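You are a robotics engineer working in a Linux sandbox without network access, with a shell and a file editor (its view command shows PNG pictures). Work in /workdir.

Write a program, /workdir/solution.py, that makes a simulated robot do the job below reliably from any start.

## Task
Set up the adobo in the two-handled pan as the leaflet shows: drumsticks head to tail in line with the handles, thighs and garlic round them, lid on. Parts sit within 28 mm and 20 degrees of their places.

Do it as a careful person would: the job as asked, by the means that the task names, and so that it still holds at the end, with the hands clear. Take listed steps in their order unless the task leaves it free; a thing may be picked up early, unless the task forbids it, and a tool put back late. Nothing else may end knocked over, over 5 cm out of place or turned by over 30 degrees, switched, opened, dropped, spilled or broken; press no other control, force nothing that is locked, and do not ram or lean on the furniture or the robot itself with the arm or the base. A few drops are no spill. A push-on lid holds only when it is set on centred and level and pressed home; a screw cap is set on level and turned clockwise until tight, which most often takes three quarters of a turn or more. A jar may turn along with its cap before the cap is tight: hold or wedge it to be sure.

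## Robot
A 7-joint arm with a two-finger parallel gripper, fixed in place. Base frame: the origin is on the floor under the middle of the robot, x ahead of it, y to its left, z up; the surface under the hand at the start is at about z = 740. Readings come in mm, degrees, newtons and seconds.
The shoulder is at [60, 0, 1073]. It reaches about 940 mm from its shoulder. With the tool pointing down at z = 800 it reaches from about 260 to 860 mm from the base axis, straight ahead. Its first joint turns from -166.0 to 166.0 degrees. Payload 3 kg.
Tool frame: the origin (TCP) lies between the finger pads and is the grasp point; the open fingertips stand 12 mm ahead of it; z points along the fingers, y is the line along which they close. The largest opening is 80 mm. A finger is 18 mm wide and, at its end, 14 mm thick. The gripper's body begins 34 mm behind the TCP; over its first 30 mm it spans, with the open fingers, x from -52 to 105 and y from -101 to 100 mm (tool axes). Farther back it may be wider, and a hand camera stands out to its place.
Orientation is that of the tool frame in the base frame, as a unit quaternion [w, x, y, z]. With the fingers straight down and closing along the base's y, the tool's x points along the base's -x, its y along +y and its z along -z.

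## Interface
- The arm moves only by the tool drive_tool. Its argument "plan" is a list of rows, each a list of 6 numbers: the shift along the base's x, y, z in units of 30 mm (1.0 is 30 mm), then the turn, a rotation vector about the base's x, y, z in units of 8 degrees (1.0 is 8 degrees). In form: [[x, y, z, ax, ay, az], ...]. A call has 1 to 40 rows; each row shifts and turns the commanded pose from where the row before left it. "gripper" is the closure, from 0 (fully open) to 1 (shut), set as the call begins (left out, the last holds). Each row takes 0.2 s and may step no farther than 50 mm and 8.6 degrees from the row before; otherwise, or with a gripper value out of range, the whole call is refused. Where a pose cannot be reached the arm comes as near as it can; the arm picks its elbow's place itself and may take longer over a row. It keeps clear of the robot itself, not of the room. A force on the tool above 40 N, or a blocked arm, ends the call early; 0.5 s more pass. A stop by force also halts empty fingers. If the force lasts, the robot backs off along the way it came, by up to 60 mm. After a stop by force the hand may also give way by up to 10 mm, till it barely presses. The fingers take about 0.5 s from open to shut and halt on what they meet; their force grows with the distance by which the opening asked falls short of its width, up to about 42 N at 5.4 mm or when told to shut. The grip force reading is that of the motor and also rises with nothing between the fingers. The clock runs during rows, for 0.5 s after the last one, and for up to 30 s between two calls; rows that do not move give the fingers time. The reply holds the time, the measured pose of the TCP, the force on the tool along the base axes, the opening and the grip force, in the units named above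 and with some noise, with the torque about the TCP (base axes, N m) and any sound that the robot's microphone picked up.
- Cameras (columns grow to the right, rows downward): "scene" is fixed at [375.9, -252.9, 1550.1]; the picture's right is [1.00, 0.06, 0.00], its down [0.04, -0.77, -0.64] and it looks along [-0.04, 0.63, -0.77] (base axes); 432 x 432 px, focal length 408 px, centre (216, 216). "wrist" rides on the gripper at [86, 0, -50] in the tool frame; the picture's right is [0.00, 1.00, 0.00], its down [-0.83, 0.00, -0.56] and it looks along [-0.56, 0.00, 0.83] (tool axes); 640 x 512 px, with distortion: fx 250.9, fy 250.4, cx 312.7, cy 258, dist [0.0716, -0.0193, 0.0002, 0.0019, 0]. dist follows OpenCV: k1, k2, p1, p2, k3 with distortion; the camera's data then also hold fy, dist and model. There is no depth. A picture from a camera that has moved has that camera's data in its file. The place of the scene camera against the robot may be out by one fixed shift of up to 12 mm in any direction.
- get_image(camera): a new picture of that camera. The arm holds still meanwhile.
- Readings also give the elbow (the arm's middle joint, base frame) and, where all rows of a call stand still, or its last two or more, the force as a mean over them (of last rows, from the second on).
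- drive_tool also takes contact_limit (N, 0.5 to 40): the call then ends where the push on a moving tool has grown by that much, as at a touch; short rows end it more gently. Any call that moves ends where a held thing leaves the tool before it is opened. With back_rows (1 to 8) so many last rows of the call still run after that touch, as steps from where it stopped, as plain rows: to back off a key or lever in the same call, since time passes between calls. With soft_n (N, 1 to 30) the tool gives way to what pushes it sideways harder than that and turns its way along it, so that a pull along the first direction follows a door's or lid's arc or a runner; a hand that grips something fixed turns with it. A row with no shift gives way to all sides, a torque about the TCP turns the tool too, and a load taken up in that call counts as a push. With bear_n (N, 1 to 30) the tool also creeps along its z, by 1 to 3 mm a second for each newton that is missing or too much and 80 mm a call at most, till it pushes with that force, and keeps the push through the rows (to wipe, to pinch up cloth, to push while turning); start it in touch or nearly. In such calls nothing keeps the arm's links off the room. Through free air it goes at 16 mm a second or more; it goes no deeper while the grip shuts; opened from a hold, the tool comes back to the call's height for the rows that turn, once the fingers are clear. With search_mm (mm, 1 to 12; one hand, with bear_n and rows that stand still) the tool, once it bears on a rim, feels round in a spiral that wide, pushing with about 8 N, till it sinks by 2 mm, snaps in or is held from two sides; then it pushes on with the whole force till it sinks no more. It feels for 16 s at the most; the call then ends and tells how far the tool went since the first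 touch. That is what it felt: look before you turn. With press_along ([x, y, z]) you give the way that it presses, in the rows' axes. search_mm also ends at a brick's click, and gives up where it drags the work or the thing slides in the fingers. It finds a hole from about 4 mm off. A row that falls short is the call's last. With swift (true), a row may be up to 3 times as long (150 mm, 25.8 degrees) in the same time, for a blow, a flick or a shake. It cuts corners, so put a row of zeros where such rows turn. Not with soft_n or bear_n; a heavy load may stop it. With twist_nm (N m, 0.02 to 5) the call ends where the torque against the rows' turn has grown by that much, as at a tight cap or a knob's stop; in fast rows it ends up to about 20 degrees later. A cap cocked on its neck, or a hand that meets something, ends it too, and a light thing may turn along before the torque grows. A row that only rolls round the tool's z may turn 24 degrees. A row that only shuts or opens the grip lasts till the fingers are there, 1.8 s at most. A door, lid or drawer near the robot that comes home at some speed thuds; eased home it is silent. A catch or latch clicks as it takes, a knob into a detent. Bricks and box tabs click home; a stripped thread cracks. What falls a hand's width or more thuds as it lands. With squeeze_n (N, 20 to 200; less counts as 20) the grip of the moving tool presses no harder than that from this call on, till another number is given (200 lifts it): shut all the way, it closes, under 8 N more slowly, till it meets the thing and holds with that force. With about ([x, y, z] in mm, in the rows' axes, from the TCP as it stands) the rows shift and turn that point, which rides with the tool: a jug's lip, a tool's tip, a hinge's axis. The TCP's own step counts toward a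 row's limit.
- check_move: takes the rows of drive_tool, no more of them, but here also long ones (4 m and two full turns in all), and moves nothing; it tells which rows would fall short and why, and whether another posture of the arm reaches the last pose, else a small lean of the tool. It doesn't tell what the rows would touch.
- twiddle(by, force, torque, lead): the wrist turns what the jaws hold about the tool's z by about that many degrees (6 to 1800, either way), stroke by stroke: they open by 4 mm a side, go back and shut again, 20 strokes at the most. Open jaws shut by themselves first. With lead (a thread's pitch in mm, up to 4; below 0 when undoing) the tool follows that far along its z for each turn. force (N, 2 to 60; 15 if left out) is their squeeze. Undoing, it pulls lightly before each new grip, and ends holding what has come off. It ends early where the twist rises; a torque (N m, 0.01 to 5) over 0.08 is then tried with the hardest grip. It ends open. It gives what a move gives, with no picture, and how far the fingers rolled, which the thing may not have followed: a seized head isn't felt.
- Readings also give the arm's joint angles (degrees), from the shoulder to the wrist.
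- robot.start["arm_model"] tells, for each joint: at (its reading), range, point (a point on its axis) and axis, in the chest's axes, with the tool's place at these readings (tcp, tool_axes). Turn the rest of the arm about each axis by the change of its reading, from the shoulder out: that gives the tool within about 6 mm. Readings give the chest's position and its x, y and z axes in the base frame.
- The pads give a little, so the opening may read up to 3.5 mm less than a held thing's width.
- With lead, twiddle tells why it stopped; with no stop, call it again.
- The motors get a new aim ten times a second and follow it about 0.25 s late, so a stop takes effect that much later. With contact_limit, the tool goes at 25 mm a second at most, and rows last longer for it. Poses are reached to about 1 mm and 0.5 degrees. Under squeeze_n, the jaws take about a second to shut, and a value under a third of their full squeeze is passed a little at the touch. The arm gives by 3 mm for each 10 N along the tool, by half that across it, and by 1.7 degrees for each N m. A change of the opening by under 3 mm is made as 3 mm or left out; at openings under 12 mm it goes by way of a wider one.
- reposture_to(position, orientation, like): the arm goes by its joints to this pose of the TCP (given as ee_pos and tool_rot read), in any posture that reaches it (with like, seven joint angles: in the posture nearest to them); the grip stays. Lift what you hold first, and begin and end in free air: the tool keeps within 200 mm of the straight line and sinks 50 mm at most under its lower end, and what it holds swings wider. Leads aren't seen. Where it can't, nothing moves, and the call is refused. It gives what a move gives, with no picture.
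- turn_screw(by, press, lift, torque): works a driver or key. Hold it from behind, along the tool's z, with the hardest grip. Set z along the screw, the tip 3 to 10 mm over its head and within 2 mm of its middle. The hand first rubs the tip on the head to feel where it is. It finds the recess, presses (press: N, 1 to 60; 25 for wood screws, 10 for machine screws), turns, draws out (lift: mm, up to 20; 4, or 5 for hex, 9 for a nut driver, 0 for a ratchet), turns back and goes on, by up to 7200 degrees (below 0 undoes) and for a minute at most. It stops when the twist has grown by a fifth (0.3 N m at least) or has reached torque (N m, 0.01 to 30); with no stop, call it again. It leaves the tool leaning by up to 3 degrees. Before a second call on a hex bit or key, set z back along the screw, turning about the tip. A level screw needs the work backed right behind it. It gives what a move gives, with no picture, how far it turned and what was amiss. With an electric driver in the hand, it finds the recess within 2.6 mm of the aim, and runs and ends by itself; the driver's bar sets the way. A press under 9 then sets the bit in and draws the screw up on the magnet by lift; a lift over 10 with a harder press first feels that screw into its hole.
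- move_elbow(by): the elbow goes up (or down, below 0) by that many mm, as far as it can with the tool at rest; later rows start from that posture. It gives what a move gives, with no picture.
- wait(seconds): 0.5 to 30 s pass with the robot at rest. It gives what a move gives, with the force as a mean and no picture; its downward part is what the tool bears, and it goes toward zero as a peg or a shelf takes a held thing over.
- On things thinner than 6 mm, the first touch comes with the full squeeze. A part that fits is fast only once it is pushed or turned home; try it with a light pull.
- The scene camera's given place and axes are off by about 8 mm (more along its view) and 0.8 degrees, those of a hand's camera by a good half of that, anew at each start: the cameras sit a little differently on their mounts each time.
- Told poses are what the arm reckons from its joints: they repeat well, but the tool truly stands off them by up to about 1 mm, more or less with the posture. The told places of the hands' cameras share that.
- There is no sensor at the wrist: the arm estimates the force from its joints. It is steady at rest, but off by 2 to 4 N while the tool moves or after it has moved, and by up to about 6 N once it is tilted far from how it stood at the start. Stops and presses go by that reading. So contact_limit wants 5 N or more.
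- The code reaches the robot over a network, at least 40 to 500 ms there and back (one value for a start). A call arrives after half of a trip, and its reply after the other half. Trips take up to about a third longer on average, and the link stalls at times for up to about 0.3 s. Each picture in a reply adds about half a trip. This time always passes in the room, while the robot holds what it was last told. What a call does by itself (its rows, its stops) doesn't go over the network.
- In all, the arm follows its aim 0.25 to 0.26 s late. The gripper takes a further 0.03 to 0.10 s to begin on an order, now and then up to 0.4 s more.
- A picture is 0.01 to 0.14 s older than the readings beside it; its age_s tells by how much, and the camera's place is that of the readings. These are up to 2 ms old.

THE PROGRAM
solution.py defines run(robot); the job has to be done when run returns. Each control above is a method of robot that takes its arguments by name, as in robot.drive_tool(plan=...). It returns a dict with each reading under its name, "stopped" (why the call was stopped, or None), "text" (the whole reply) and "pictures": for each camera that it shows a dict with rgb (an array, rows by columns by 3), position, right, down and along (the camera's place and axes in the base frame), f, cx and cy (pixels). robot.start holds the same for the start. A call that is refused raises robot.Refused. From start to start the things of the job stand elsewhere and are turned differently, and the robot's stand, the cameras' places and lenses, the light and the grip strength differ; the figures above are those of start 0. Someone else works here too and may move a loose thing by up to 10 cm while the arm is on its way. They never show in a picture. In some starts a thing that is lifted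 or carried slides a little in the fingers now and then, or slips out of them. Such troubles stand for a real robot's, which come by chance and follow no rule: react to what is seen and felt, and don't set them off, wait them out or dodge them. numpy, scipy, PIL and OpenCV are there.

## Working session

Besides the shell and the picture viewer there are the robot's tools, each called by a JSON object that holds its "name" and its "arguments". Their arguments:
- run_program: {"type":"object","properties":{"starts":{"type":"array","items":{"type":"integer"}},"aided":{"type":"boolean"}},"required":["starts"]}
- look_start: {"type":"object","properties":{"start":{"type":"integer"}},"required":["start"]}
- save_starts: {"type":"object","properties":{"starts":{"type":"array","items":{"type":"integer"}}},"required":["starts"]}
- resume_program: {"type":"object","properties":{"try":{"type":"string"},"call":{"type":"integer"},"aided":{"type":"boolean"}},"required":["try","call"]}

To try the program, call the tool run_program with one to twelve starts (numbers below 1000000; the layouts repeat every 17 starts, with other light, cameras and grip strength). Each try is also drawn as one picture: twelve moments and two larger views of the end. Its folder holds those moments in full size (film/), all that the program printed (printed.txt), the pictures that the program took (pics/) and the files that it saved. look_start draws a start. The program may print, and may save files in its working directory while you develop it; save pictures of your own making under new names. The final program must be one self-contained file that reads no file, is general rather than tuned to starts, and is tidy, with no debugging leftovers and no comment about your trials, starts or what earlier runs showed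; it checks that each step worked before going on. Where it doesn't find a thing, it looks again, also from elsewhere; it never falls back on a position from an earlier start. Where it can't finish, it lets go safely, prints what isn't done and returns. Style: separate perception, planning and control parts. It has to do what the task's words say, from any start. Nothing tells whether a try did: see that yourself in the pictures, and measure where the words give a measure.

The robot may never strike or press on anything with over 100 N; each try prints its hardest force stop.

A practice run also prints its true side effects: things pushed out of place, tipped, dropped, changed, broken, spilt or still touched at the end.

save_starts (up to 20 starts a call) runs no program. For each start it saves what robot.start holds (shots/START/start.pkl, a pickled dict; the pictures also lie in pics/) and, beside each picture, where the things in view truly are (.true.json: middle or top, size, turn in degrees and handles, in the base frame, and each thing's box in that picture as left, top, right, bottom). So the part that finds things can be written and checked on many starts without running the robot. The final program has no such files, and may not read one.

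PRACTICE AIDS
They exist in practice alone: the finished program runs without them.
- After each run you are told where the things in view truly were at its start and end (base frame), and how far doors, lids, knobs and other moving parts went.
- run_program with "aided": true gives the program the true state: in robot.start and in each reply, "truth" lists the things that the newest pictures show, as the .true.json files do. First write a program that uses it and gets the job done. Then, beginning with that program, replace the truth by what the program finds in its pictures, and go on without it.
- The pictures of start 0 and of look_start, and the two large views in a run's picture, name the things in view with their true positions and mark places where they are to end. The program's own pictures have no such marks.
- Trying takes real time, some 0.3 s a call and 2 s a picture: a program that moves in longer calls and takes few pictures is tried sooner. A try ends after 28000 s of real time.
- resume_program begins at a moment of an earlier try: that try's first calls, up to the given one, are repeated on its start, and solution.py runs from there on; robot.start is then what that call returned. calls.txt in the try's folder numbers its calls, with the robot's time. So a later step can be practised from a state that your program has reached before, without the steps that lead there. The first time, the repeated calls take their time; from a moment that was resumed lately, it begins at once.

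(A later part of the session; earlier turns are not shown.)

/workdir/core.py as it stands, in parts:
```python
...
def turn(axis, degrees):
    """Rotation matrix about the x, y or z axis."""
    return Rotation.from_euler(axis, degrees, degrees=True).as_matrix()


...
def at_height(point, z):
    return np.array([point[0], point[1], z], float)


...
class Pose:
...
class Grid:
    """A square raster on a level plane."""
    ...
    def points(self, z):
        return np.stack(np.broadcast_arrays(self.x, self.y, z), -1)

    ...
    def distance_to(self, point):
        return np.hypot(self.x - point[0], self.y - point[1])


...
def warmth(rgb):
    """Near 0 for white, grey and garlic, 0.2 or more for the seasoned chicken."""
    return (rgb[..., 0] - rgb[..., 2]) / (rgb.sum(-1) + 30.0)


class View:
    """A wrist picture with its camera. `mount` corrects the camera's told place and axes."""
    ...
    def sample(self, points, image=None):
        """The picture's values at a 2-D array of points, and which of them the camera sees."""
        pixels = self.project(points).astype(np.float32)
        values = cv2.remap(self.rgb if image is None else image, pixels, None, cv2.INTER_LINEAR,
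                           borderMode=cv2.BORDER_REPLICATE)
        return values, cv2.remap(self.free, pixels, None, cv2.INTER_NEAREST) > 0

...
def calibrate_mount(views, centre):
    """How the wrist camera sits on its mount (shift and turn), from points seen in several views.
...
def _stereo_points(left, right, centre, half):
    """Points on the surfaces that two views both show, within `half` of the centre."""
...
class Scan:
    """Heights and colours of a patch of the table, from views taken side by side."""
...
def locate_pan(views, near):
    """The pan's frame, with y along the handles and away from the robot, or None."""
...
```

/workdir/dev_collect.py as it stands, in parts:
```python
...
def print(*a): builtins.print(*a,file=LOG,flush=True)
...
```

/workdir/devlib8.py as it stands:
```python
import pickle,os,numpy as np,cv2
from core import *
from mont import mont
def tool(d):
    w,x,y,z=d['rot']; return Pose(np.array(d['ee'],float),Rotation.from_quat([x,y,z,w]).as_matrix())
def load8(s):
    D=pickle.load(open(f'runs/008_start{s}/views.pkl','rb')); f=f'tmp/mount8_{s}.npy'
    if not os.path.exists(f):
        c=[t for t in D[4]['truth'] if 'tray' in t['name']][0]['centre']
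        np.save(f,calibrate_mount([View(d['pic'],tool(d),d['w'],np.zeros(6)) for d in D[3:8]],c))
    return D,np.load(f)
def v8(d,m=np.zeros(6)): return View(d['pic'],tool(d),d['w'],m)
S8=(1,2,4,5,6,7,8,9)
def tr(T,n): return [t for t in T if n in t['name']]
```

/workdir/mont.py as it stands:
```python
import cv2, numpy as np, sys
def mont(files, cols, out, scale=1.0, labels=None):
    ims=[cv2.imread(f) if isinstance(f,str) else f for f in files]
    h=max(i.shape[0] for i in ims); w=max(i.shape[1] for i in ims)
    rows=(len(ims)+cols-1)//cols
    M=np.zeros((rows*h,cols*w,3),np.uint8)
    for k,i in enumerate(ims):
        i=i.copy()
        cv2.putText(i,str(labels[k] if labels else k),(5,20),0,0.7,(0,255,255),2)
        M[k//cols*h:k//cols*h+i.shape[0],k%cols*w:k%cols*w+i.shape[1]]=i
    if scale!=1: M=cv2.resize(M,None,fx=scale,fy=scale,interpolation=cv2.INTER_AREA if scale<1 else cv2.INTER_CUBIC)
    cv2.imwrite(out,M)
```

{"name": "run_program", "arguments": {"starts": [17,19,22,26,28,30,32,33], "aided": true}}

```text
start 17: the program ran to its end; ended at 279 s after 144 calls; force stops 0; side effects: none; picture: runs/011_start17/film.png
truly, at the start (base frame, mm): two handled pan middle [344.0, 442.0, 775.0], turned -40.0 degrees; seasoned chicken drumstick middle [428.0, 141.0, 763.0], turned -46.0 degrees; seasoned chicken drumstick middle [481.0, 192.0, 763.0], turned -46.0 degrees; seasoned chicken drumstick middle [534.0, 244.0, 763.0], turned -46.0 degrees; seasoned chicken thigh middle [580.0, 301.0, 761.0], turned 44.0 degrees; whole garlic head middle [511.0, 71.0, 764.0], turned -46.0 degrees; seasoned chicken thigh middle [643.0, 237.0, 761.0], turned 44.0 degrees; whole garlic head middle [575.0, 134.0, 764.0], turned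 -46.0 degrees; knobbed pan lid middle [60.0, 709.0, 771.0], turned 29.0 degrees
truly, at the end (base frame, mm): two handled pan middle [344.0, 442.0, 775.0], turned -40.0 degrees; seasoned chicken drumstick middle [422.0, 211.0, 769.0], turned -74.0 degrees; seasoned chicken drumstick middle [492.0, 189.0, 763.0], turned -61.0 degrees; seasoned chicken drumstick middle [537.0, 243.0, 763.0], turned -60.0 degrees; seasoned chicken thigh middle [405.0, 521.0, 761.0], turned -25.0 degrees; whole garlic head middle [321.0, 390.0, 762.0], turned 177.0 degrees; seasoned chicken thigh middle [282.0, 355.0, 761.0], turned 167.0 degrees; whole garlic head middle [409.0, 364.0, 762.0], turned -118.0 degrees; knobbed pan lid middle [60.0, 709.0, 771.0], turned 29.0 degrees; adobo leaflet middle [615.0, 669.0, 873.0], turned -46.0 degrees; white enamel tray middle [539.0, 200.0, 747.0], turned -46.0 degrees

start 19: the program ran to its end; ended at 246 s after 144 calls; force stops 0; side effects: none; picture: runs/011_start19/film.png
truly, at the start (base frame, mm): two handled pan middle [335.0, 478.0, 775.0], turned -46.0 degrees; seasoned chicken drumstick middle [424.0, 166.0, 763.0], turned -45.0 degrees; seasoned chicken drumstick middle [488.0, 239.0, 763.0], turned -40.0 degrees; seasoned chicken drumstick middle [535.0, 296.0, 763.0], turned -40.0 degrees; seasoned chicken thigh middle [574.0, 358.0, 761.0], turned 50.0 degrees; whole garlic head middle [531.0, 122.0, 764.0], turned -40.0 degrees; seasoned chicken thigh middle [644.0, 301.0, 761.0], turned 50.0 degrees; whole garlic head middle [588.0, 191.0, 764.0], turned -40.0 degrees; white enamel tray middle [545.0, 252.0, 747.0], turned -40.0 degrees
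truly, at the end (base frame, mm): two handled pan middle [335.0, 478.0, 775.0], turned -46.0 degrees; seasoned chicken drumstick middle [364.0, 383.0, 791.0], turned -110.0 degrees; seasoned chicken drumstick middle [294.0, 520.0, 763.0], turned 44.0 degrees; seasoned chicken drumstick middle [540.0, 295.0, 763.0], turned -35.0 degrees; seasoned chicken thigh middle [558.0, 365.0, 761.0], turned 59.0 degrees; seasoned chicken thigh middle [290.0, 398.0, 758.0], turned 141.0 degrees; whole garlic head middle [512.0, 188.0, 762.0], turned -49.0 degrees; white enamel tray middle [545.0, 253.0, 747.0], turned -40.0 degrees

start 22: the program ran to its end; ended at 258 s after 144 calls; force stops 0; side effects: none; picture: runs/011_start22/film.png
truly, at the start (base frame, mm): two handled pan middle [320.0, 527.0, 775.0], turned 139.0 degrees; seasoned chicken drumstick middle [431.0, 251.0, 763.0], turned -52.0 degrees; seasoned chicken drumstick middle [489.0, 297.0, 763.0], turned -52.0 degrees; seasoned chicken drumstick middle [547.0, 342.0, 763.0], turned -52.0 degrees; seasoned chicken thigh middle [599.0, 395.0, 761.0], turned 38.0 degrees; whole garlic head middle [506.0, 173.0, 764.0], turned -52.0 degrees; seasoned chicken thigh middle [654.0, 324.0, 761.0], turned 38.0 degrees; whole garlic head middle [576.0, 228.0, 764.0], turned -52.0 degrees; knobbed pan lid middle [28.0, 798.0, 771.0], turned -178.0 degrees; white enamel tray middle [548.0, 298.0, 747.0], turned -52.0 degrees
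truly, at the end (base frame, mm): two handled pan middle [320.0, 527.0, 775.0], turned 139.0 degrees; seasoned chicken drumstick middle [376.0, 479.0, 759.0], turned -171.0 degrees; seasoned chicken drumstick middle [296.0, 557.0, 763.0], turned 54.0 degrees; seasoned chicken drumstick middle [544.0, 339.0, 763.0], turned -63.0 degrees; seasoned chicken thigh middle [384.0, 608.0, 761.0], turned -30.0 degrees; whole garlic head middle [502.0, 205.0, 762.0], turned -175.0 degrees; seasoned chicken thigh middle [286.0, 455.0, 761.0], turned 139.0 degrees; whole garlic head middle [351.0, 428.0, 762.0], turned 14.0 degrees; knobbed pan lid middle [28.0, 798.0, 771.0], turned -178.0 degrees; white enamel tray middle [548.0, 298.0, 747.0], turned -52.0 degrees; adobo leaflet middle [483.0, 852.0, 873.0], turned -40.0 degrees

start 26: the program ran to its end; ended at 233 s after 144 calls; force stops 0; side effects: none; picture: runs/011_start26/film.png
truly, at the start (base frame, mm): two handled pan middle [315.0, 547.0, 775.0], turned -49.0 degrees; seasoned chicken drumstick middle [401.0, 243.0, 763.0], turned -43.0 degrees; seasoned chicken drumstick middle [452.0, 297.0, 763.0], turned -43.0 degrees; seasoned chicken drumstick middle [503.0, 351.0, 763.0], turned -43.0 degrees; seasoned chicken thigh middle [546.0, 410.0, 761.0], turned 47.0 degrees; whole garlic head middle [506.0, 193.0, 764.0], turned -15.0 degrees; seasoned chicken thigh middle [611.0, 348.0, 761.0], turned 47.0 degrees; whole garlic head middle [549.0, 242.0, 764.0], turned -43.0 degrees; knobbed pan lid middle [84.0, 816.0, 771.0], turned 135.0 degrees; white enamel tray middle [510.0, 306.0, 747.0], turned -43.0 degrees
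truly, at the end (base frame, mm): two handled pan middle [315.0, 547.0, 775.0], turned -49.0 degrees; seasoned chicken drumstick middle [267.0, 608.0, 759.0], turned -128.0 degrees; seasoned chicken drumstick middle [337.0, 514.0, 759.0], turned 0.0 degrees; seasoned chicken drumstick middle [379.0, 475.0, 763.0], turned 34.0 degrees; seasoned chicken thigh middle [374.0, 594.0, 761.0], turned -64.0 degrees; whole garlic head middle [305.0, 437.0, 769.0], turned -169.0 degrees; seasoned chicken thigh middle [253.0, 491.0, 761.0], turned 118.0 degrees; whole garlic head middle [405.0, 469.0, 788.0], turned -164.0 degrees; knobbed pan lid middle [84.0, 816.0, 771.0], turned 135.0 degrees; adobo leaflet middle [621.0, 735.0, 873.0], turned -41.0 degrees; white enamel tray middle [509.0, 308.0, 747.0], turned -43.0 degrees

start 28: the program ran to its end; ended at 223 s after 144 calls; force stops 0; side effects: none; picture: runs/011_start28/film.png
truly, at the start (base frame, mm): two handled pan middle [506.0, 193.0, 775.0], turned -92.0 degrees; seasoned chicken drumstick middle [385.0, -75.0, 763.0], turned -94.0 degrees; seasoned chicken drumstick middle [459.0, -80.0, 763.0], turned -94.0 degrees; seasoned chicken drumstick middle [533.0, -84.0, 763.0], turned -94.0 degrees; seasoned chicken thigh middle [606.0, -79.0, 761.0], turned -4.0 degrees; whole garlic head middle [389.0, -183.0, 764.0], turned -94.0 degrees; seasoned chicken thigh middle [600.0, -169.0, 761.0], turned -4.0 degrees; whole garlic head middle [504.0, -192.0, 764.0], turned -123.0 degrees; knobbed pan lid middle [479.0, 594.0, 771.0], turned -144.0 degrees
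truly, at the end (base frame, mm): two handled pan middle [506.0, 193.0, 775.0], turned -92.0 degrees; seasoned chicken drumstick middle [497.0, 207.0, 763.0], turned -178.0 degrees; seasoned chicken drumstick middle [495.0, 113.0, 759.0], turned 25.0 degrees; seasoned chicken drumstick middle [528.0, -85.0, 763.0], turned -102.0 degrees; seasoned chicken thigh middle [584.0, 188.0, 761.0], turned -89.0 degrees; whole garlic head middle [476.0, 169.0, 767.0], turned -170.0 degrees; seasoned chicken thigh middle [417.0, 170.0, 757.0], turned 78.0 degrees; whole garlic head middle [528.0, 86.0, 764.0], turned 152.0 degrees; knobbed pan lid middle [479.0, 594.0, 771.0], turned -144.0 degrees; adobo leaflet middle [853.0, 154.0, 873.0], turned -84.0 degrees; white enamel tray middle [504.0, -117.0, 747.0], turned -94.0 degrees

start 30: the program ran to its end; ended at 228 s after 144 calls; force stops 0; side effects: none; picture: runs/011_start30/film.png
truly, at the start (base frame, mm): two handled pan middle [608.0, 100.0, 775.0], turned -93.0 degrees; seasoned chicken drumstick middle [488.0, -193.0, 763.0], turned -89.0 degrees; seasoned chicken drumstick middle [562.0, -192.0, 763.0], turned -89.0 degrees; seasoned chicken drumstick middle [636.0, -190.0, 763.0], turned -89.0 degrees; seasoned chicken thigh middle [709.0, -179.0, 761.0], turned 1.0 degrees; whole garlic head middle [502.0, -301.0, 764.0], turned -89.0 degrees; seasoned chicken thigh middle [711.0, -268.0, 761.0], turned 1.0 degrees; whole garlic head middle [612.0, -295.0, 764.0], turned 85.0 degrees; knobbed pan lid middle [580.0, 499.0, 771.0], turned -117.0 degrees; white enamel tray middle [610.0, -226.0, 747.0], turned -89.0 degrees
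truly, at the end (base frame, mm): two handled pan middle [608.0, 100.0, 775.0], turned -93.0 degrees; seasoned chicken drumstick middle [579.0, 105.0, 763.0], turned -177.0 degrees; seasoned chicken drumstick middle [609.0, 159.0, 763.0], turned 4.0 degrees; seasoned chicken drumstick middle [635.0, -192.0, 763.0], turned -92.0 degrees; seasoned chicken thigh middle [700.0, 49.0, 761.0], turned -93.0 degrees; whole garlic head middle [610.0, 201.0, 764.0], turned -179.0 degrees; seasoned chicken thigh middle [748.0, -293.0, 759.0], turned 27.0 degrees; whole garlic head middle [603.0, -9.0, 764.0], turned -3.0 degrees; knobbed pan lid middle [580.0, 499.0, 771.0], turned -117.0 degrees; adobo leaflet middle [950.0, 124.0, 873.0], turned -91.0 degrees

start 32: the program ran to its end; ended at 221 s after 144 calls; force stops 0; side effects: none; picture: runs/011_start32/film.png
truly, at the start (base frame, mm): two handled pan middle [300.0, 546.0, 775.0], turned -43.0 degrees; seasoned chicken drumstick middle [418.0, 240.0, 763.0], turned -42.0 degrees; seasoned chicken drumstick middle [468.0, 294.0, 763.0], turned -42.0 degrees; seasoned chicken drumstick middle [518.0, 349.0, 763.0], turned -42.0 degrees; seasoned chicken thigh middle [560.0, 409.0, 761.0], turned 48.0 degrees; whole garlic head middle [539.0, 213.0, 764.0], turned 46.0 degrees; seasoned chicken thigh middle [627.0, 348.0, 761.0], turned 48.0 degrees; whole garlic head middle [586.0, 259.0, 764.0], turned 24.0 degrees; knobbed pan lid middle [13.0, 809.0, 771.0], turned -8.0 degrees
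truly, at the end (base frame, mm): two handled pan middle [300.0, 546.0, 775.0], turned -43.0 degrees; seasoned chicken drumstick middle [291.0, 480.0, 763.0], turned -95.0 degrees; seasoned chicken drumstick middle [278.0, 589.0, 763.0], turned 56.0 degrees; seasoned chicken drumstick middle [385.0, 515.0, 765.0], turned 55.0 degrees; seasoned chicken thigh middle [363.0, 617.0, 761.0], turned -43.0 degrees; whole garlic head middle [211.0, 562.0, 762.0], turned 3.0 degrees; seasoned chicken thigh middle [230.0, 480.0, 761.0], turned 121.0 degrees; whole garlic head middle [453.0, 388.0, 764.0], turned 83.0 degrees; knobbed pan lid middle [13.0, 809.0, 771.0], turned -8.0 degrees; white enamel tray middle [525.0, 306.0, 747.0], turned -43.0 degrees; adobo leaflet middle [589.0, 760.0, 873.0], turned -34.0 degrees

start 33: the program ran to its end; ended at 223 s after 144 calls; force stops 0; side effects: none; picture: runs/011_start33/film.png
truly, at the start (base frame, mm): two handled pan middle [381.0, 544.0, 775.0], turned -40.0 degrees; seasoned chicken drumstick middle [467.0, 243.0, 763.0], turned -45.0 degrees; seasoned chicken drumstick middle [519.0, 295.0, 763.0], turned -45.0 degrees; seasoned chicken drumstick middle [571.0, 348.0, 763.0], turned -45.0 degrees; seasoned chicken thigh middle [616.0, 406.0, 761.0], turned 45.0 degrees; whole garlic head middle [551.0, 175.0, 764.0], turned -45.0 degrees; seasoned chicken thigh middle [680.0, 342.0, 761.0], turned 45.0 degrees; whole garlic head middle [652.0, 240.0, 765.0], turned 17.0 degrees; knobbed pan lid middle [111.0, 792.0, 771.0], turned -126.0 degrees
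truly, at the end (base frame, mm): two handled pan middle [381.0, 544.0, 775.0], turned -40.0 degrees; seasoned chicken drumstick middle [324.0, 598.0, 759.0], turned -126.0 degrees; seasoned chicken drumstick middle [354.0, 544.0, 763.0], turned 19.0 degrees; seasoned chicken drumstick middle [452.0, 469.0, 763.0], turned 41.0 degrees; seasoned chicken thigh middle [442.0, 626.0, 761.0], turned -32.0 degrees; whole garlic head middle [284.0, 606.0, 768.0], turned -116.0 degrees; seasoned chicken thigh middle [532.0, 394.0, 761.0], turned 76.0 degrees; whole garlic head middle [478.0, 472.0, 790.0], turned -71.0 degrees; knobbed pan lid middle [111.0, 792.0, 771.0], turned -126.0 degrees; adobo leaflet middle [585.0, 835.0, 873.0], turned -50.0 degrees; white enamel tray middle [577.0, 304.0, 747.0], turned -45.0 degrees
```

```bash
cd /workdir
cat > devlib.py <<'EOF'
import pickle,os,numpy as np,cv2,core
from core import *
from mont import mont
def view(d,mount=np.zeros(6)): return View(d['pic'],Pose(*d['tool']),d['w'],mount)
def tr(T,n): return [t for t in T if n in t['name']]
def load(run):
    D=pickle.load(open(f'runs/{run}/data.pkl','rb'))
    f=f'tmp/mount_{run}.npy'
    if not os.path.exists(f):
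        c=[d for d in D if d['tag']=='scan'][0]['centre']
        np.save(f,calibrate_mount([view(d) for d in D[3:9]],c))
    return D,np.load(f)
def scans(run,fresh=False):
    f=f'tmp/scans_{run}.pkl'
    if fresh or not os.path.exists(f):
        D,m=load(run); S=[d for d in D if d['tag']=='scan']; out=[]
        for i in range(0,len(S)-2,3):
            T={(t['name'],tuple(t['centre'])):t for d in S[i:i+3] for t in d['truth']}
            out.append((Scan([view(d,m) for d in S[i:i+3]],S[i]['centre']),list(T.values())))
        pickle.dump(out,open(f,'wb'))
    return pickle.load(open(f,'rb'))
def hmap(s):
    c=cv2.applyColorMap(np.uint8(np.clip((s.height-734)*3,0,255)),cv2.COLORMAP_JET); c[~s.known]//=3; return c
RUNS=[f'011_start{s}' for s in (17,19,22,26,28,30,32,33)]
EOF
cat runs/011_*/log.txt | grep -a '!\|repos' | cut -c1-230; head -8 runs/011_start17/log.txt; grep -h "season\|whole" runs/011_*/log.txt | awk '{print $3,$4}' | sort | awk '{a[$1]=a[$1]" "$2} END{for(k in a)print k,a[k]}'
python3 - <<'EOF'
import sys; sys.path.insert(0,'/workdir')
from devlib import *
ims=[]
for r in RUNS:
    D,m=load(r); S=scans(r); s,T=S[0]
    tops=[]
    for t in tr(T,'drum')+tr(T,'thigh')+tr(T,'garlic'):
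        near=s.grid.distance_to(t['centre'])<(30 if 'garlic' not in t['name'] else 15); tops.append(round(np.percentile(s.height[near],90),1))
    P=locate_pan([view(D[3],m)],tr(D[3]['truth'],'handled')[0]['centre'])
    print(r,m.round(1),tops,(P.p-tr(D[3]['truth'],'handled')[0]['centre'])[:2].round(1))
    if r in RUNS[:8:3]:
        for s,T in (S[0],S[-1]): ims+=[np.uint8(s.colour[::-1,:,::-1]),hmap(s)[::-1]]
mont(ims,4,'tmp/a.png',1.3)
EOF
```

```text
   ! stopped in row 1: the force on the tool changed by as much as was asked; the commanded pose now lies on the row's line, as far along as the tool got [478.6, 212.4, 785.9] [44.3, 22.3, -14.3, 141.4, 18.0, 17.6, -111.1] []
   ! stopped in row 1: the force on the tool changed by as much as was asked; the commanded pose now lies on the row's line, as far along as the tool got [522.1, 264.7, 784.2] [38.5, 28.1, -7.7, 129.5, 9.7, 22.8, 71.6] []
   ! stopped in row 1: the force on the tool changed by as much as was asked; the commanded pose now lies on the row's line, as far along as the tool got [517.0, 311.7, 782.1] [38.8, 30.4, -4.1, 125.3, 4.5, 24.3, 71.3] []
   ! stopped in row 3: the held thing left the tool; the commanded pose is now the measured one [516.2, 311.4, 820.2] [39.2, 25.0, -4.6, 126.3, 4.0, 29.0, 71.4] []
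   ! stopped in row 2: the force on the tool changed by as much as was asked; the commanded pose now lies on the row's line, as far along as the tool got [530.7, 121.8, 766.3] [4.2, 26.6, 8.1, 137.7, -12.5, 16.0, -21.7] []
   ! stopped in row 1: the force on the tool changed by as much as was asked; the commanded pose now lies on the row's line, as far along as the tool got [533.3, 360.7, 782.7] [46.1, 35.2, -8.4, 115.9, 10.2, 29.4, -97.5] []
   ! stopped in row 3: the held thing left the tool; the commanded pose is now the measured one [531.9, 361.1, 816.5] [46.8, 30.9, -9.2, 117.0, 8.5, 33.0, -96.3] []
   ! stopped in row 1: the force on the tool changed by as much as was asked; the commanded pose now lies on the row's line, as far along as the tool got [485.1, 367.5, 781.6] [38.8, 31.3, 1.9, 123.3, -3.0, 25.4, -93.9] []
   ! stopped in row 1: the force on the tool changed by as much as was asked; the commanded pose now lies on the row's line, as far along as the tool got [534.4, -60.9, 782.3] [-137.6, -33.2, 137.2, 136.0, 51.4, 28.4, -129.4] []
   ! stopped in row 3: the held thing left the tool; the commanded pose is now the measured one [534.5, -59.8, 815.0] [-132.5, -28.8, 130.8, 137.8, 45.9, 31.0, -125.3] []
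   ! stopped in row 2: the force on the tool changed by as much as was asked; the commanded pose now lies on the row's line, as far along as the tool got [503.5, -192.3, 766.3] [-141.0, -47.7, 125.2, 132.2, 70.6, 39.7, -65.8] []
   ! stopped in row 1: the force on the tool changed by as much as was asked; the commanded pose now lies on the row's line, as far along as the tool got [636.3, -165.7, 782.8] [-8.1, 35.7, -7.6, 114.8, 8.9, 30.1, 66.9] []
   ! stopped in row 1: the held thing left the tool; the commanded pose is now the measured one [639.0, -165.6, 793.1] [-8.3, 34.5, -7.5, 115.3, 9.3, 29.9, 66.6] []
   ! stopped in row 1: the force on the tool changed by as much as was asked; the commanded pose now lies on the row's line, as far along as the tool got [500.6, 365.3, 781.5] [44.8, 32.6, -4.7, 121.0, 5.3, 26.5, -102.0] []
   ! stopped in row 7: the held thing left the tool; the commanded pose is now the measured one [364.2, 461.8, 865.3] [8.3, 25.1, 48.0, 138.3, 29.8, 4.0, -189.4] []
   ! stopped in row 1: the force on the tool changed by as much as was asked; the commanded pose now lies on the row's line, as far along as the tool got [554.5, 365.9, 780.7] [57.7, 40.1, -21.0, 110.6, 24.8, 33.6, 65.2] []
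[350.257924   448.47879011   0.        ] [535.25391026 222.49257699   0.        ] [ 58.57682945 719.6853213    0.        ]
seasoned chicken drumstick 43.9 19.3 1.6999999999999957
0.25 [('stick', 11, 739.0), ('stick', 3, 742.0), ('stick', 3, 742.0), ('thigh', 0, 744.0), ('thigh', 0, 744.0), (' head', 0, 744.0), (' head', 0, 744.0)]
   ! stopped in row 1: the force on the tool changed by as much as was asked; the commanded pose now lies on the row's line, as far along as the tool got [478.6, 212.4, 785.9] [44.3, 22.3, -14.3, 141.4, 18.0, 17.6, -111.1] []
seasoned chicken drumstick 0.0 27.1 3.299999999999997
0.94 [('stick', 15, 737.0), ('stick', 1, 743.0), ('stick', 3, 742.0), ('thigh', 0, 744.0), ('thigh', 0, 744.0), (' head', 0, 744.0), (' head', 0, 744.0)]
   ! stopped in row 1: the force on the tool changed by as much as was asked; the commanded pose now lies on the row's line, as far along as the tool got [522.1, 264.7, 784.2] [38.5, 28.1, -7.7, 129.5, 9.7, 22.8, 71.6] []
seasoned chicken drumstick 0.0 27.2 3.5
drumstick  0.0 0.0 30.7 40.1 40.6 41.6 41.6 41.8 41.9 43.5 43.5 43.5 43.5 43.6 43.6 43.7 43.7 43.7 43.7 43.7 43.7 43.8 43.8 43.9
head  41.2 41.6 41.6 41.7 41.7 41.8 41.8 41.8 41.8 41.8 41.8 41.8 41.9 42.0 42.0 42.5
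thigh  48.6 48.7 48.8 48.8 48.8 48.8 48.8 49.0 49.0 49.0 49.0 49.0 49.1 49.1 49.1 49.2
011_start17 [-1.5 -3.7 -1.2  0.8  0.   0.4] [np.float64(780.2), np.float64(780.2), np.float64(780.4), np.float64(775.5), np.float64(775.3), np.float64(778.8), np.float64(780.1)] [ 0.2 -0.1]
011_start19 [ 0.8  2.6  4.1 -0.2  0.1 -0.5] [np.float64(781.3), np.float64(781.5), np.float64(781.3), np.float64(775.9), np.float64(775.9), np.float64(781.1), np.float64(777.7)] [ 0.2 -0. ]
011_start22 [-1.1  1.6 -7.1 -0.4  0.1 -0.3] [np.float64(781.1), np.float64(781.2), np.float64(781.5), np.float64(776.6), np.float64(776.8), np.float64(782.0), np.float64(782.4)] [ 0.  -0.2]
011_start26 [-2.3  6.7 -6.2 -0.2  0.3  0.5] [np.float64(780.1), np.float64(780.3), np.float64(780.0), np.float64(774.6), np.float64(774.9), np.float64(783.5), np.float64(782.2)] [ 0.3 -0.2]
011_start28 [ 0.9  1.2 -1.6 -0.  -0.2  0.1] [np.float64(779.2), np.float64(779.4), np.float64(779.5), np.float64(774.6), np.float64(774.7), np.float64(777.9), np.float64(781.3)] [ 0.1 -1.1]
011_start30 [-3.   2.3 -3.9 -0.1 -0.4  0. ] [np.float64(780.1), np.float64(779.9), np.float64(779.5), np.float64(775.0), np.float64(775.2), np.float64(779.8), np.float64(778.6)] [ 0.6 -0.1]
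011_start32 [-0.7  4.3  3.5  0.2  0.2 -0.7] [np.float64(780.0), np.float64(780.8), np.float64(781.0), np.float64(776.3), np.float64(775.9), np.float64(782.7), np.float64(785.1)] [0. 0.]
011_start33 [-5.3 -1.9 -0.6 -0.2 -0.6 -0.2] [np.float64(780.3), np.float64(780.1), np.float64(780.4), np.float64(775.0), np.float64(775.2), np.float64(781.7), np.float64(781.6)] [ 0.3 -1.2]
```

View /workdir/tmp/a.png

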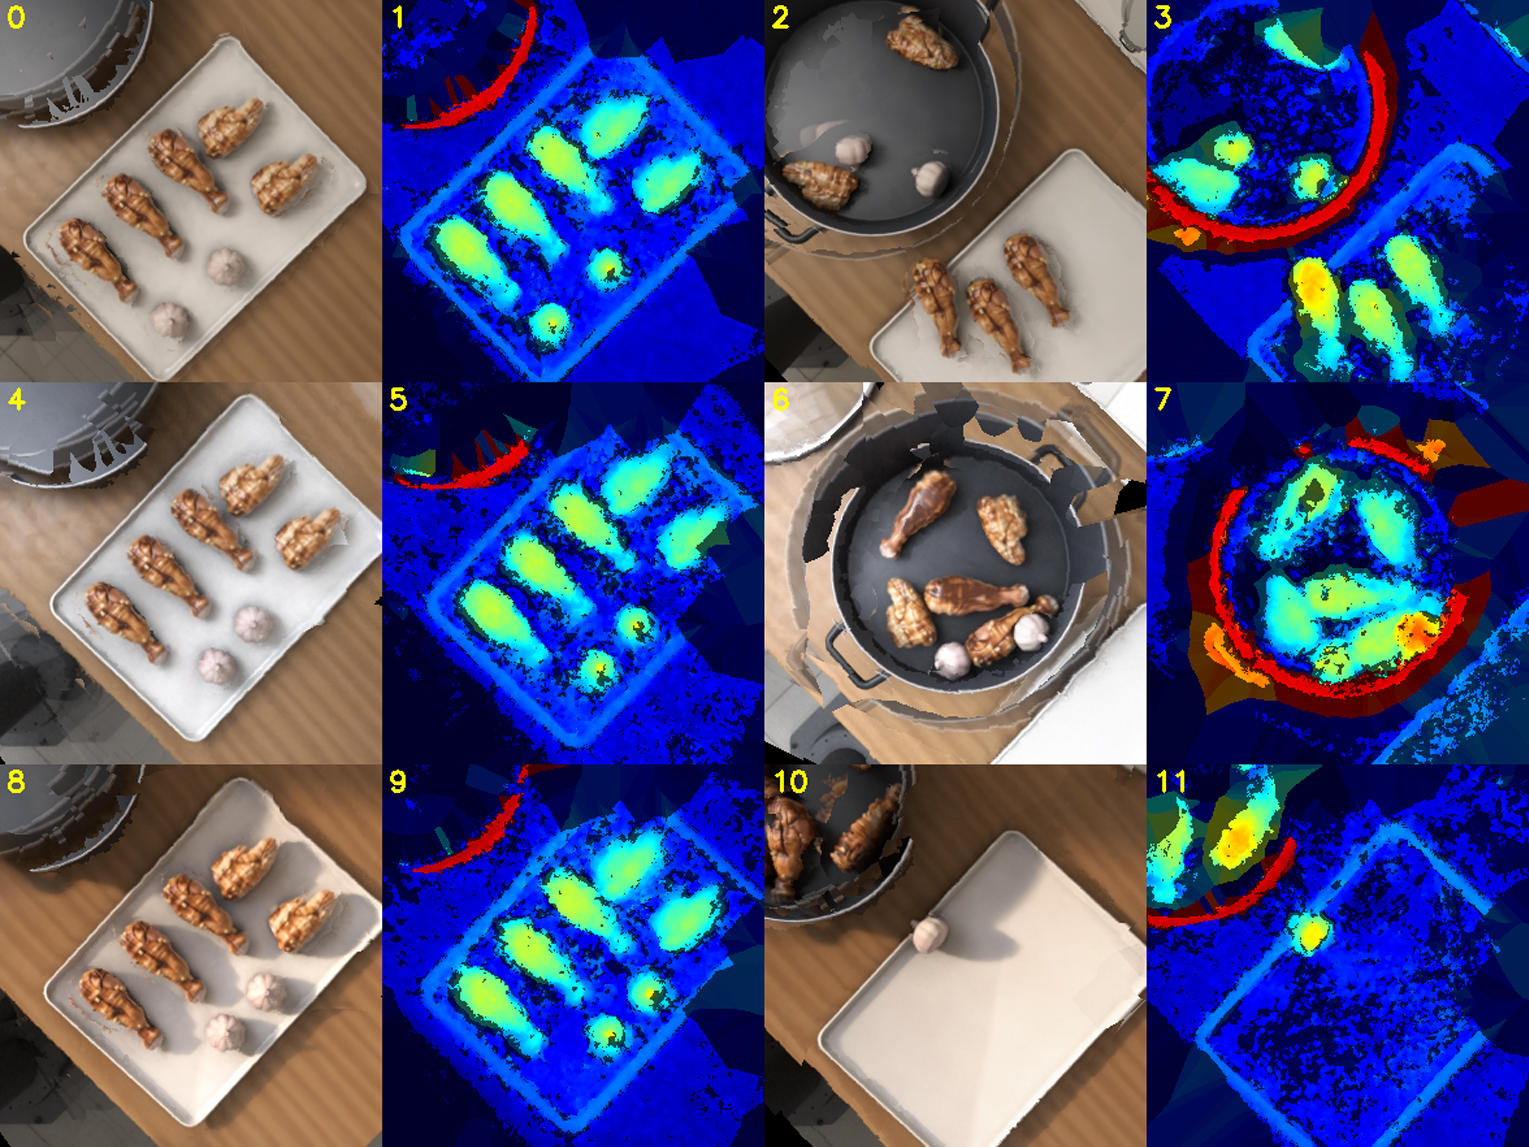

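```bash
cd /workdir && cat > t_shape.py <<'EOF'
from devlib import *
import matplotlib
EOF
python3 t_shape.py 2>&1 | tail -1; cat > t_shape.py <<'EOF'
from devlib import *
occ=pickle.load(open('tmp/occ.pkl','rb'))
pts={'drum':[],'thigh':[],'garlic':[]}
for r in RUNS:
    D,m=load(r); s,T=scans(r)[0]
    views=[view(d,m) for d in D[4:9]]
    P=np.vstack([core._stereo_points(a,b,s.grid.centre,220) for a,b in permutations(s.views,2)])
    P=P[P[:,2]>748]
    dz=np.mean([np.percentile(s.height[s.grid.distance_to(t['centre'])<30],90) for t in tr(T,'drum')])-780.6
    for n in pts:
        for t in tr(T,n):
            if t['tilt'] not in (0,3): continue
            Q=(P-at_height(t['centre'],dz))@turn('z',t['yaw']); k=(abs(Q[:,0])<68)&(abs(Q[:,1])<34)
            pts[n].append(Q[k])
pts={n:np.vstack(p) for n,p in pts.items()}; pickle.dump(pts,open('tmp/pts.pkl','wb'))
ims=[]
for n,xs in (('drum',[-58,-52,-42,-30,-18,-6,6,18,30,40,48,56]),('thigh',[-42,-36,-26,-12,0,12,20,30,40]),('garlic',[0,'r'])):
    P=pts[n]
    for x in xs:
        if x=='r': Q=np.column_stack([P[:,0],np.hypot(P[:,0],P[:,1]),P[:,2]]); w=1/(Q[:,1]+1)
        else: Q=P[abs(P[:,0]-x)<1.5]; w=None
        H=np.histogram2d(Q[:,2],Q[:,1],bins=(np.arange(742,792,.5),np.arange(-35,35.1,.5)),weights=w)[0]
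        H=np.uint8(np.clip(H/np.percentile(H,99.3)*255,0,255)); im=cv2.resize(cv2.cvtColor(H,cv2.COLOR_GRAY2BGR),None,fx=2,fy=2,interpolation=cv2.INTER_NEAREST)
        if n in occ:
            o=cv2.resize(occ[n][70+x].T.astype(np.uint8),None,fx=4,fy=4,interpolation=cv2.INTER_NEAREST)
            cs,_=cv2.findContours(o,cv2.RETR_EXTERNAL,cv2.CHAIN_APPROX_NONE); cv2.drawContours(im,cs,-1,(0,0,255),1,offset=(-2,6))
        im[8]=(0,120,0); im[:,140]=(120,0,0)
        ims.append((im[::-1].copy(),f'{n} {x}'))
mont([i for i,_ in ims],6,'tmp/a.png',0.9,[l for _,l in ims])
EOF
python3 t_shape.py
```

```text
ModuleNotFoundError: No module named 'matplotlib'
```

View /workdir/tmp/a.png

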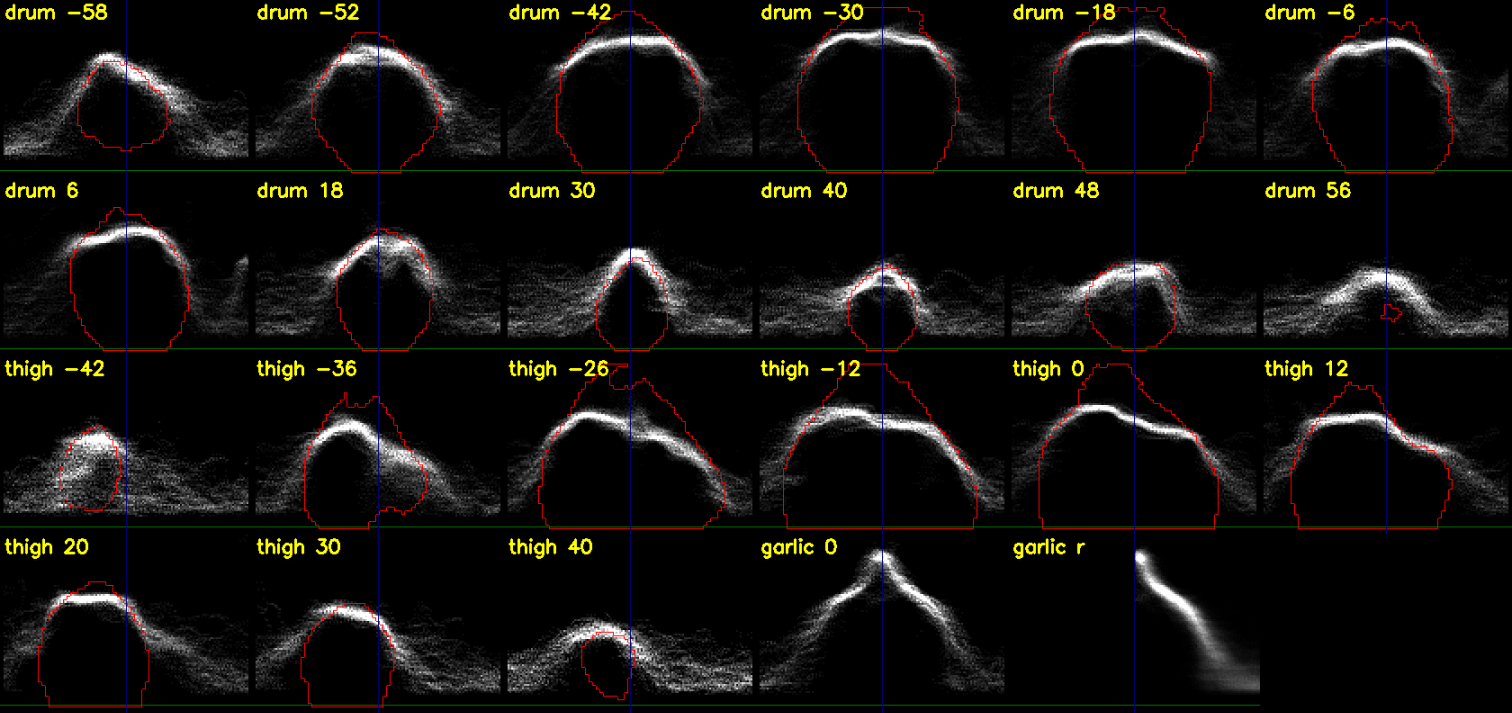

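```bash
cd /workdir && cat > t_shape2.py <<'EOF'
from devlib import *
occ=pickle.load(open('tmp/occ.pkl','rb')); pts=pickle.load(open('tmp/pts.pkl','rb'))
th=np.linspace(0,2*np.pi,200)
def outline(p):
    y0,y1,z0,z1,ridge=p; c,s=np.cos(th),np.sin(th); c=np.sign(c)*abs(c)**.85; s=np.sign(s)*abs(s)**.85
    return np.column_stack([(y0+y1)/2+(y1-y0)/2*c+(ridge-(y0+y1)/2)*np.maximum(s,0)**2,(z0+z1)/2+(z1-z0)/2*s])
for n,xs in (('drum',[-58,-52,-42,-30,-18,-6,6,18,30,39,48,54]),('thigh',[-42,-36,-26,-12,0,12,20,30,40])):
    P=pts[n]
    for x in xs:
        o=occ[n][70+x].copy(); Q=P[abs(P[:,0]-x)<1.5]
        for j in range(71):
            q=Q[abs(Q[:,1]-(j-35))<1,2]
            if len(q)>20: o[j,int(round(np.percentile(q,60)-744))+1:]=False
        c=max(cv2.findContours(o.astype(np.uint8),cv2.RETR_EXTERNAL,cv2.CHAIN_APPROX_NONE)[0],key=len)[:,0,::-1]-[35,0.]
        p0=[c[:,0].min(),c[:,0].max(),c[:,1].min(),c[:,1].max(),c[:,0].mean()]
        w=np.where(c[:,1]<(p0[2]+p0[3])/2-5,.15,1)
        r=least_squares(lambda p:np.r_[w*cKDTree(outline(p)).query(c)[0],3*(p[:3]-np.array(p0[:3]))],p0,diff_step=1e-3,x_scale=1)
        print(n,x,r.x.round(1),np.round(p0[:4]),round(np.sqrt(np.mean(r.fun**2)),1))
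P=pts['garlic']; r=np.hypot(P[:,0],P[:,1]); print([(k,round(np.median(P[abs(r-k)<.7,2])-744,1)) for k in range(0,24,2)])
EOF
python3 t_shape2.py
```

```text
drum -58 [-12.7  11.3   5.8  28.7  -3.9] [-13.  12.   6.  30.] 0.7
drum -52 [-17.7  16.5   0.   32.4  -1.7] [-18.  17.   0.  33.] 0.4
drum -42 [-20.1  19.5  -0.   36.4   0.3] [-20.  20.   0.  36.] 0.4
drum -30 [-23.1  20.7  -0.   38.2  -1.1] [-23.  21.   0.  38.] 0.4
drum -18 [-22.9  21.2   0.   37.9  -0.8] [-23.  21.   0.  38.] 0.4
drum -6 [-20.   17.6   0.   35.5  -1.8] [-20.  18.   0.  36.] 0.5
drum 6 [-15.1  16.8   0.   33.    0.2] [-15.  17.   0.  33.] 0.5
drum 18 [-10.9  14.8   0.1  29.5   2.1] [-11.  15.   0.  30.] 0.3
drum 30 [-8.7  9.8 -0.1 23.6  2.6] [-9. 10.  0. 25.] 0.6
drum 39 [-8.8  8.9 -0.  20.4  0.2] [-9.  9.  0. 21.] 0.4
drum 48 [-12.9  11.1   0.1  21.8   1.2] [-13.  11.   0.  22.] 0.4
drum 54 [-7.9  6.8  4.7 15.7  3.8] [-8.  7.  4. 17.] 0.7
thigh -42 [-17.8  -2.3   4.9  23.4  -6.4] [-18.  -2.   5.  24.] 0.5
thigh -36 [-19.7  12.6  -0.2  26.3 -11.6] [-20.  13.   0.  29.] 1.0
thigh -26 [-24.1  24.1  -0.7  29.   -9.3] [-25.  26.   0.  31.] 1.2
thigh -12 [-26.4  24.9  -0.7  30.6  -7.4] [-27.  26.   0.  32.] 1.0
thigh 0 [-25.6  22.4  -0.6  31.3  -8.8] [-26.  23.   0.  33.] 0.9
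thigh 12 [-25.4  17.2  -0.6  29.5 -10.7] [-26.  18.   0.  31.] 1.0
thigh 20 [-23.8   5.7  -0.2  30.1  -9.4] [-24.   6.   0.  30.] 0.4
thigh 30 [-20.7   3.9  -0.1  25.9  -8. ] [-21.   4.   0.  27.] 0.4
thigh 40 [-12.7   0.8   2.2  20.2  -6.6] [-13.   1.   2.  20.] 0.6
[(0, np.float64(41.0)), (2, np.float64(40.0)), (4, np.float64(36.5)), (6, np.float64(33.5)), (8, np.float64(31.9)), (10, np.float64(30.5)), (12, np.float64(29.2)), (14, np.float64(27.5)), (16, np.float64(25.3)), (18, np.float64(22.0)), (20, np.float64(18.1)), (22, np.float64(15.0))]
```

```bash
cd /workdir && python3 - <<'EOF'
from devlib import *
for r in RUNS:
    c=[];g=[];gb=[];cb=[]
    for s,T in scans(r):
        w=warmth(s.colour)
        for t in tr(T,'chicken')+tr(T,'garlic'):
            k=(s.grid.distance_to(t['centre'])<13)&s.known
            if k.sum()>100:
                (c if 'chicken' in t['name'] else g).append(np.percentile(w[k],[10,50,90])); (cb if 'chicken' in t['name'] else gb).append(np.median(s.colour[k]))
    print(r,'chicken min',np.min(c,0).round(2),'garlic max',np.max(g,0).round(2),'bright',round(min(gb)),round(max(gb)),round(min(cb)),round(max(cb)))
from devlib8 import load8,v8,S8
for s in S8:
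    D,m=load8(s); o=[]
    for d in (D[6],[x for x in D if x['tag']=='pan2'][0]):
        v=v8(d,m); f=lambda n:[np.median(warmth(v.sample(Grid(t['centre'],10,2).points(775.))[0].astype(float))) for t in tr(d['truth'],n)]
        o+=[round(min(f('chicken')),2),round(max(f('garlic')),2)]
    print(s,*o)
EOF
ls runs/011_start30/film; python3 - <<'EOF'
import cv2,sys
sys.path.insert(0,'/workdir')
from mont import mont
import glob
fs=sorted(glob.glob('/workdir/runs/011_start30/film/*'))
print([cv2.imread(f).shape for f in fs[:2]])
mont(fs[:12],4,'/workdir/tmp/a.png',0.9)
EOF
```

```text
011_start17 chicken min [0.13 0.2  0.27] garlic max [0.05 0.07 0.08] bright 155 179 82 134
011_start19 chicken min [0.12 0.2  0.25] garlic max [0.04 0.06 0.07] bright 112 201 81 144
011_start22 chicken min [0.02 0.13 0.21] garlic max [0.   0.01 0.02] bright 186 224 72 150
011_start26 chicken min [0.01 0.15 0.21] garlic max [0.02 0.03 0.05] bright 202 224 70 200
011_start28 chicken min [0.09 0.19 0.27] garlic max [0.03 0.03 0.05] bright 176 210 64 142
011_start30 chicken min [0.11 0.19 0.25] garlic max [0.02 0.04 0.07] bright 169 194 66 143
011_start32 chicken min [0.15 0.23 0.29] garlic max [0.07 0.08 0.1 ] bright 111 210 73 154
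011_start33 chicken min [0.02 0.13 0.19] garlic max [0.03 0.03 0.04] bright 96 186 58 113
1 0.22 0.05 0.23 0.05
2 0.24 0.09 0.25 0.1
4 0.24 0.08 0.24 0.08
5 0.19 0.04 0.21 0.04
6 0.2 0.05 0.19 0.05
7 0.23 0.06 0.23 0.06
8 0.21 0.05 0.23 0.06
9 0.24 0.06 0.06 0.06
00_0s.png
01_17s.png
02_31s.png
03_50s.png
04_72s.png
05_93s.png
06_105s.png
07_126s.png
08_150s.png
09_177s.png
10_196s.png
11_228s.png
[(400, 640, 3), (400, 640, 3)]
```

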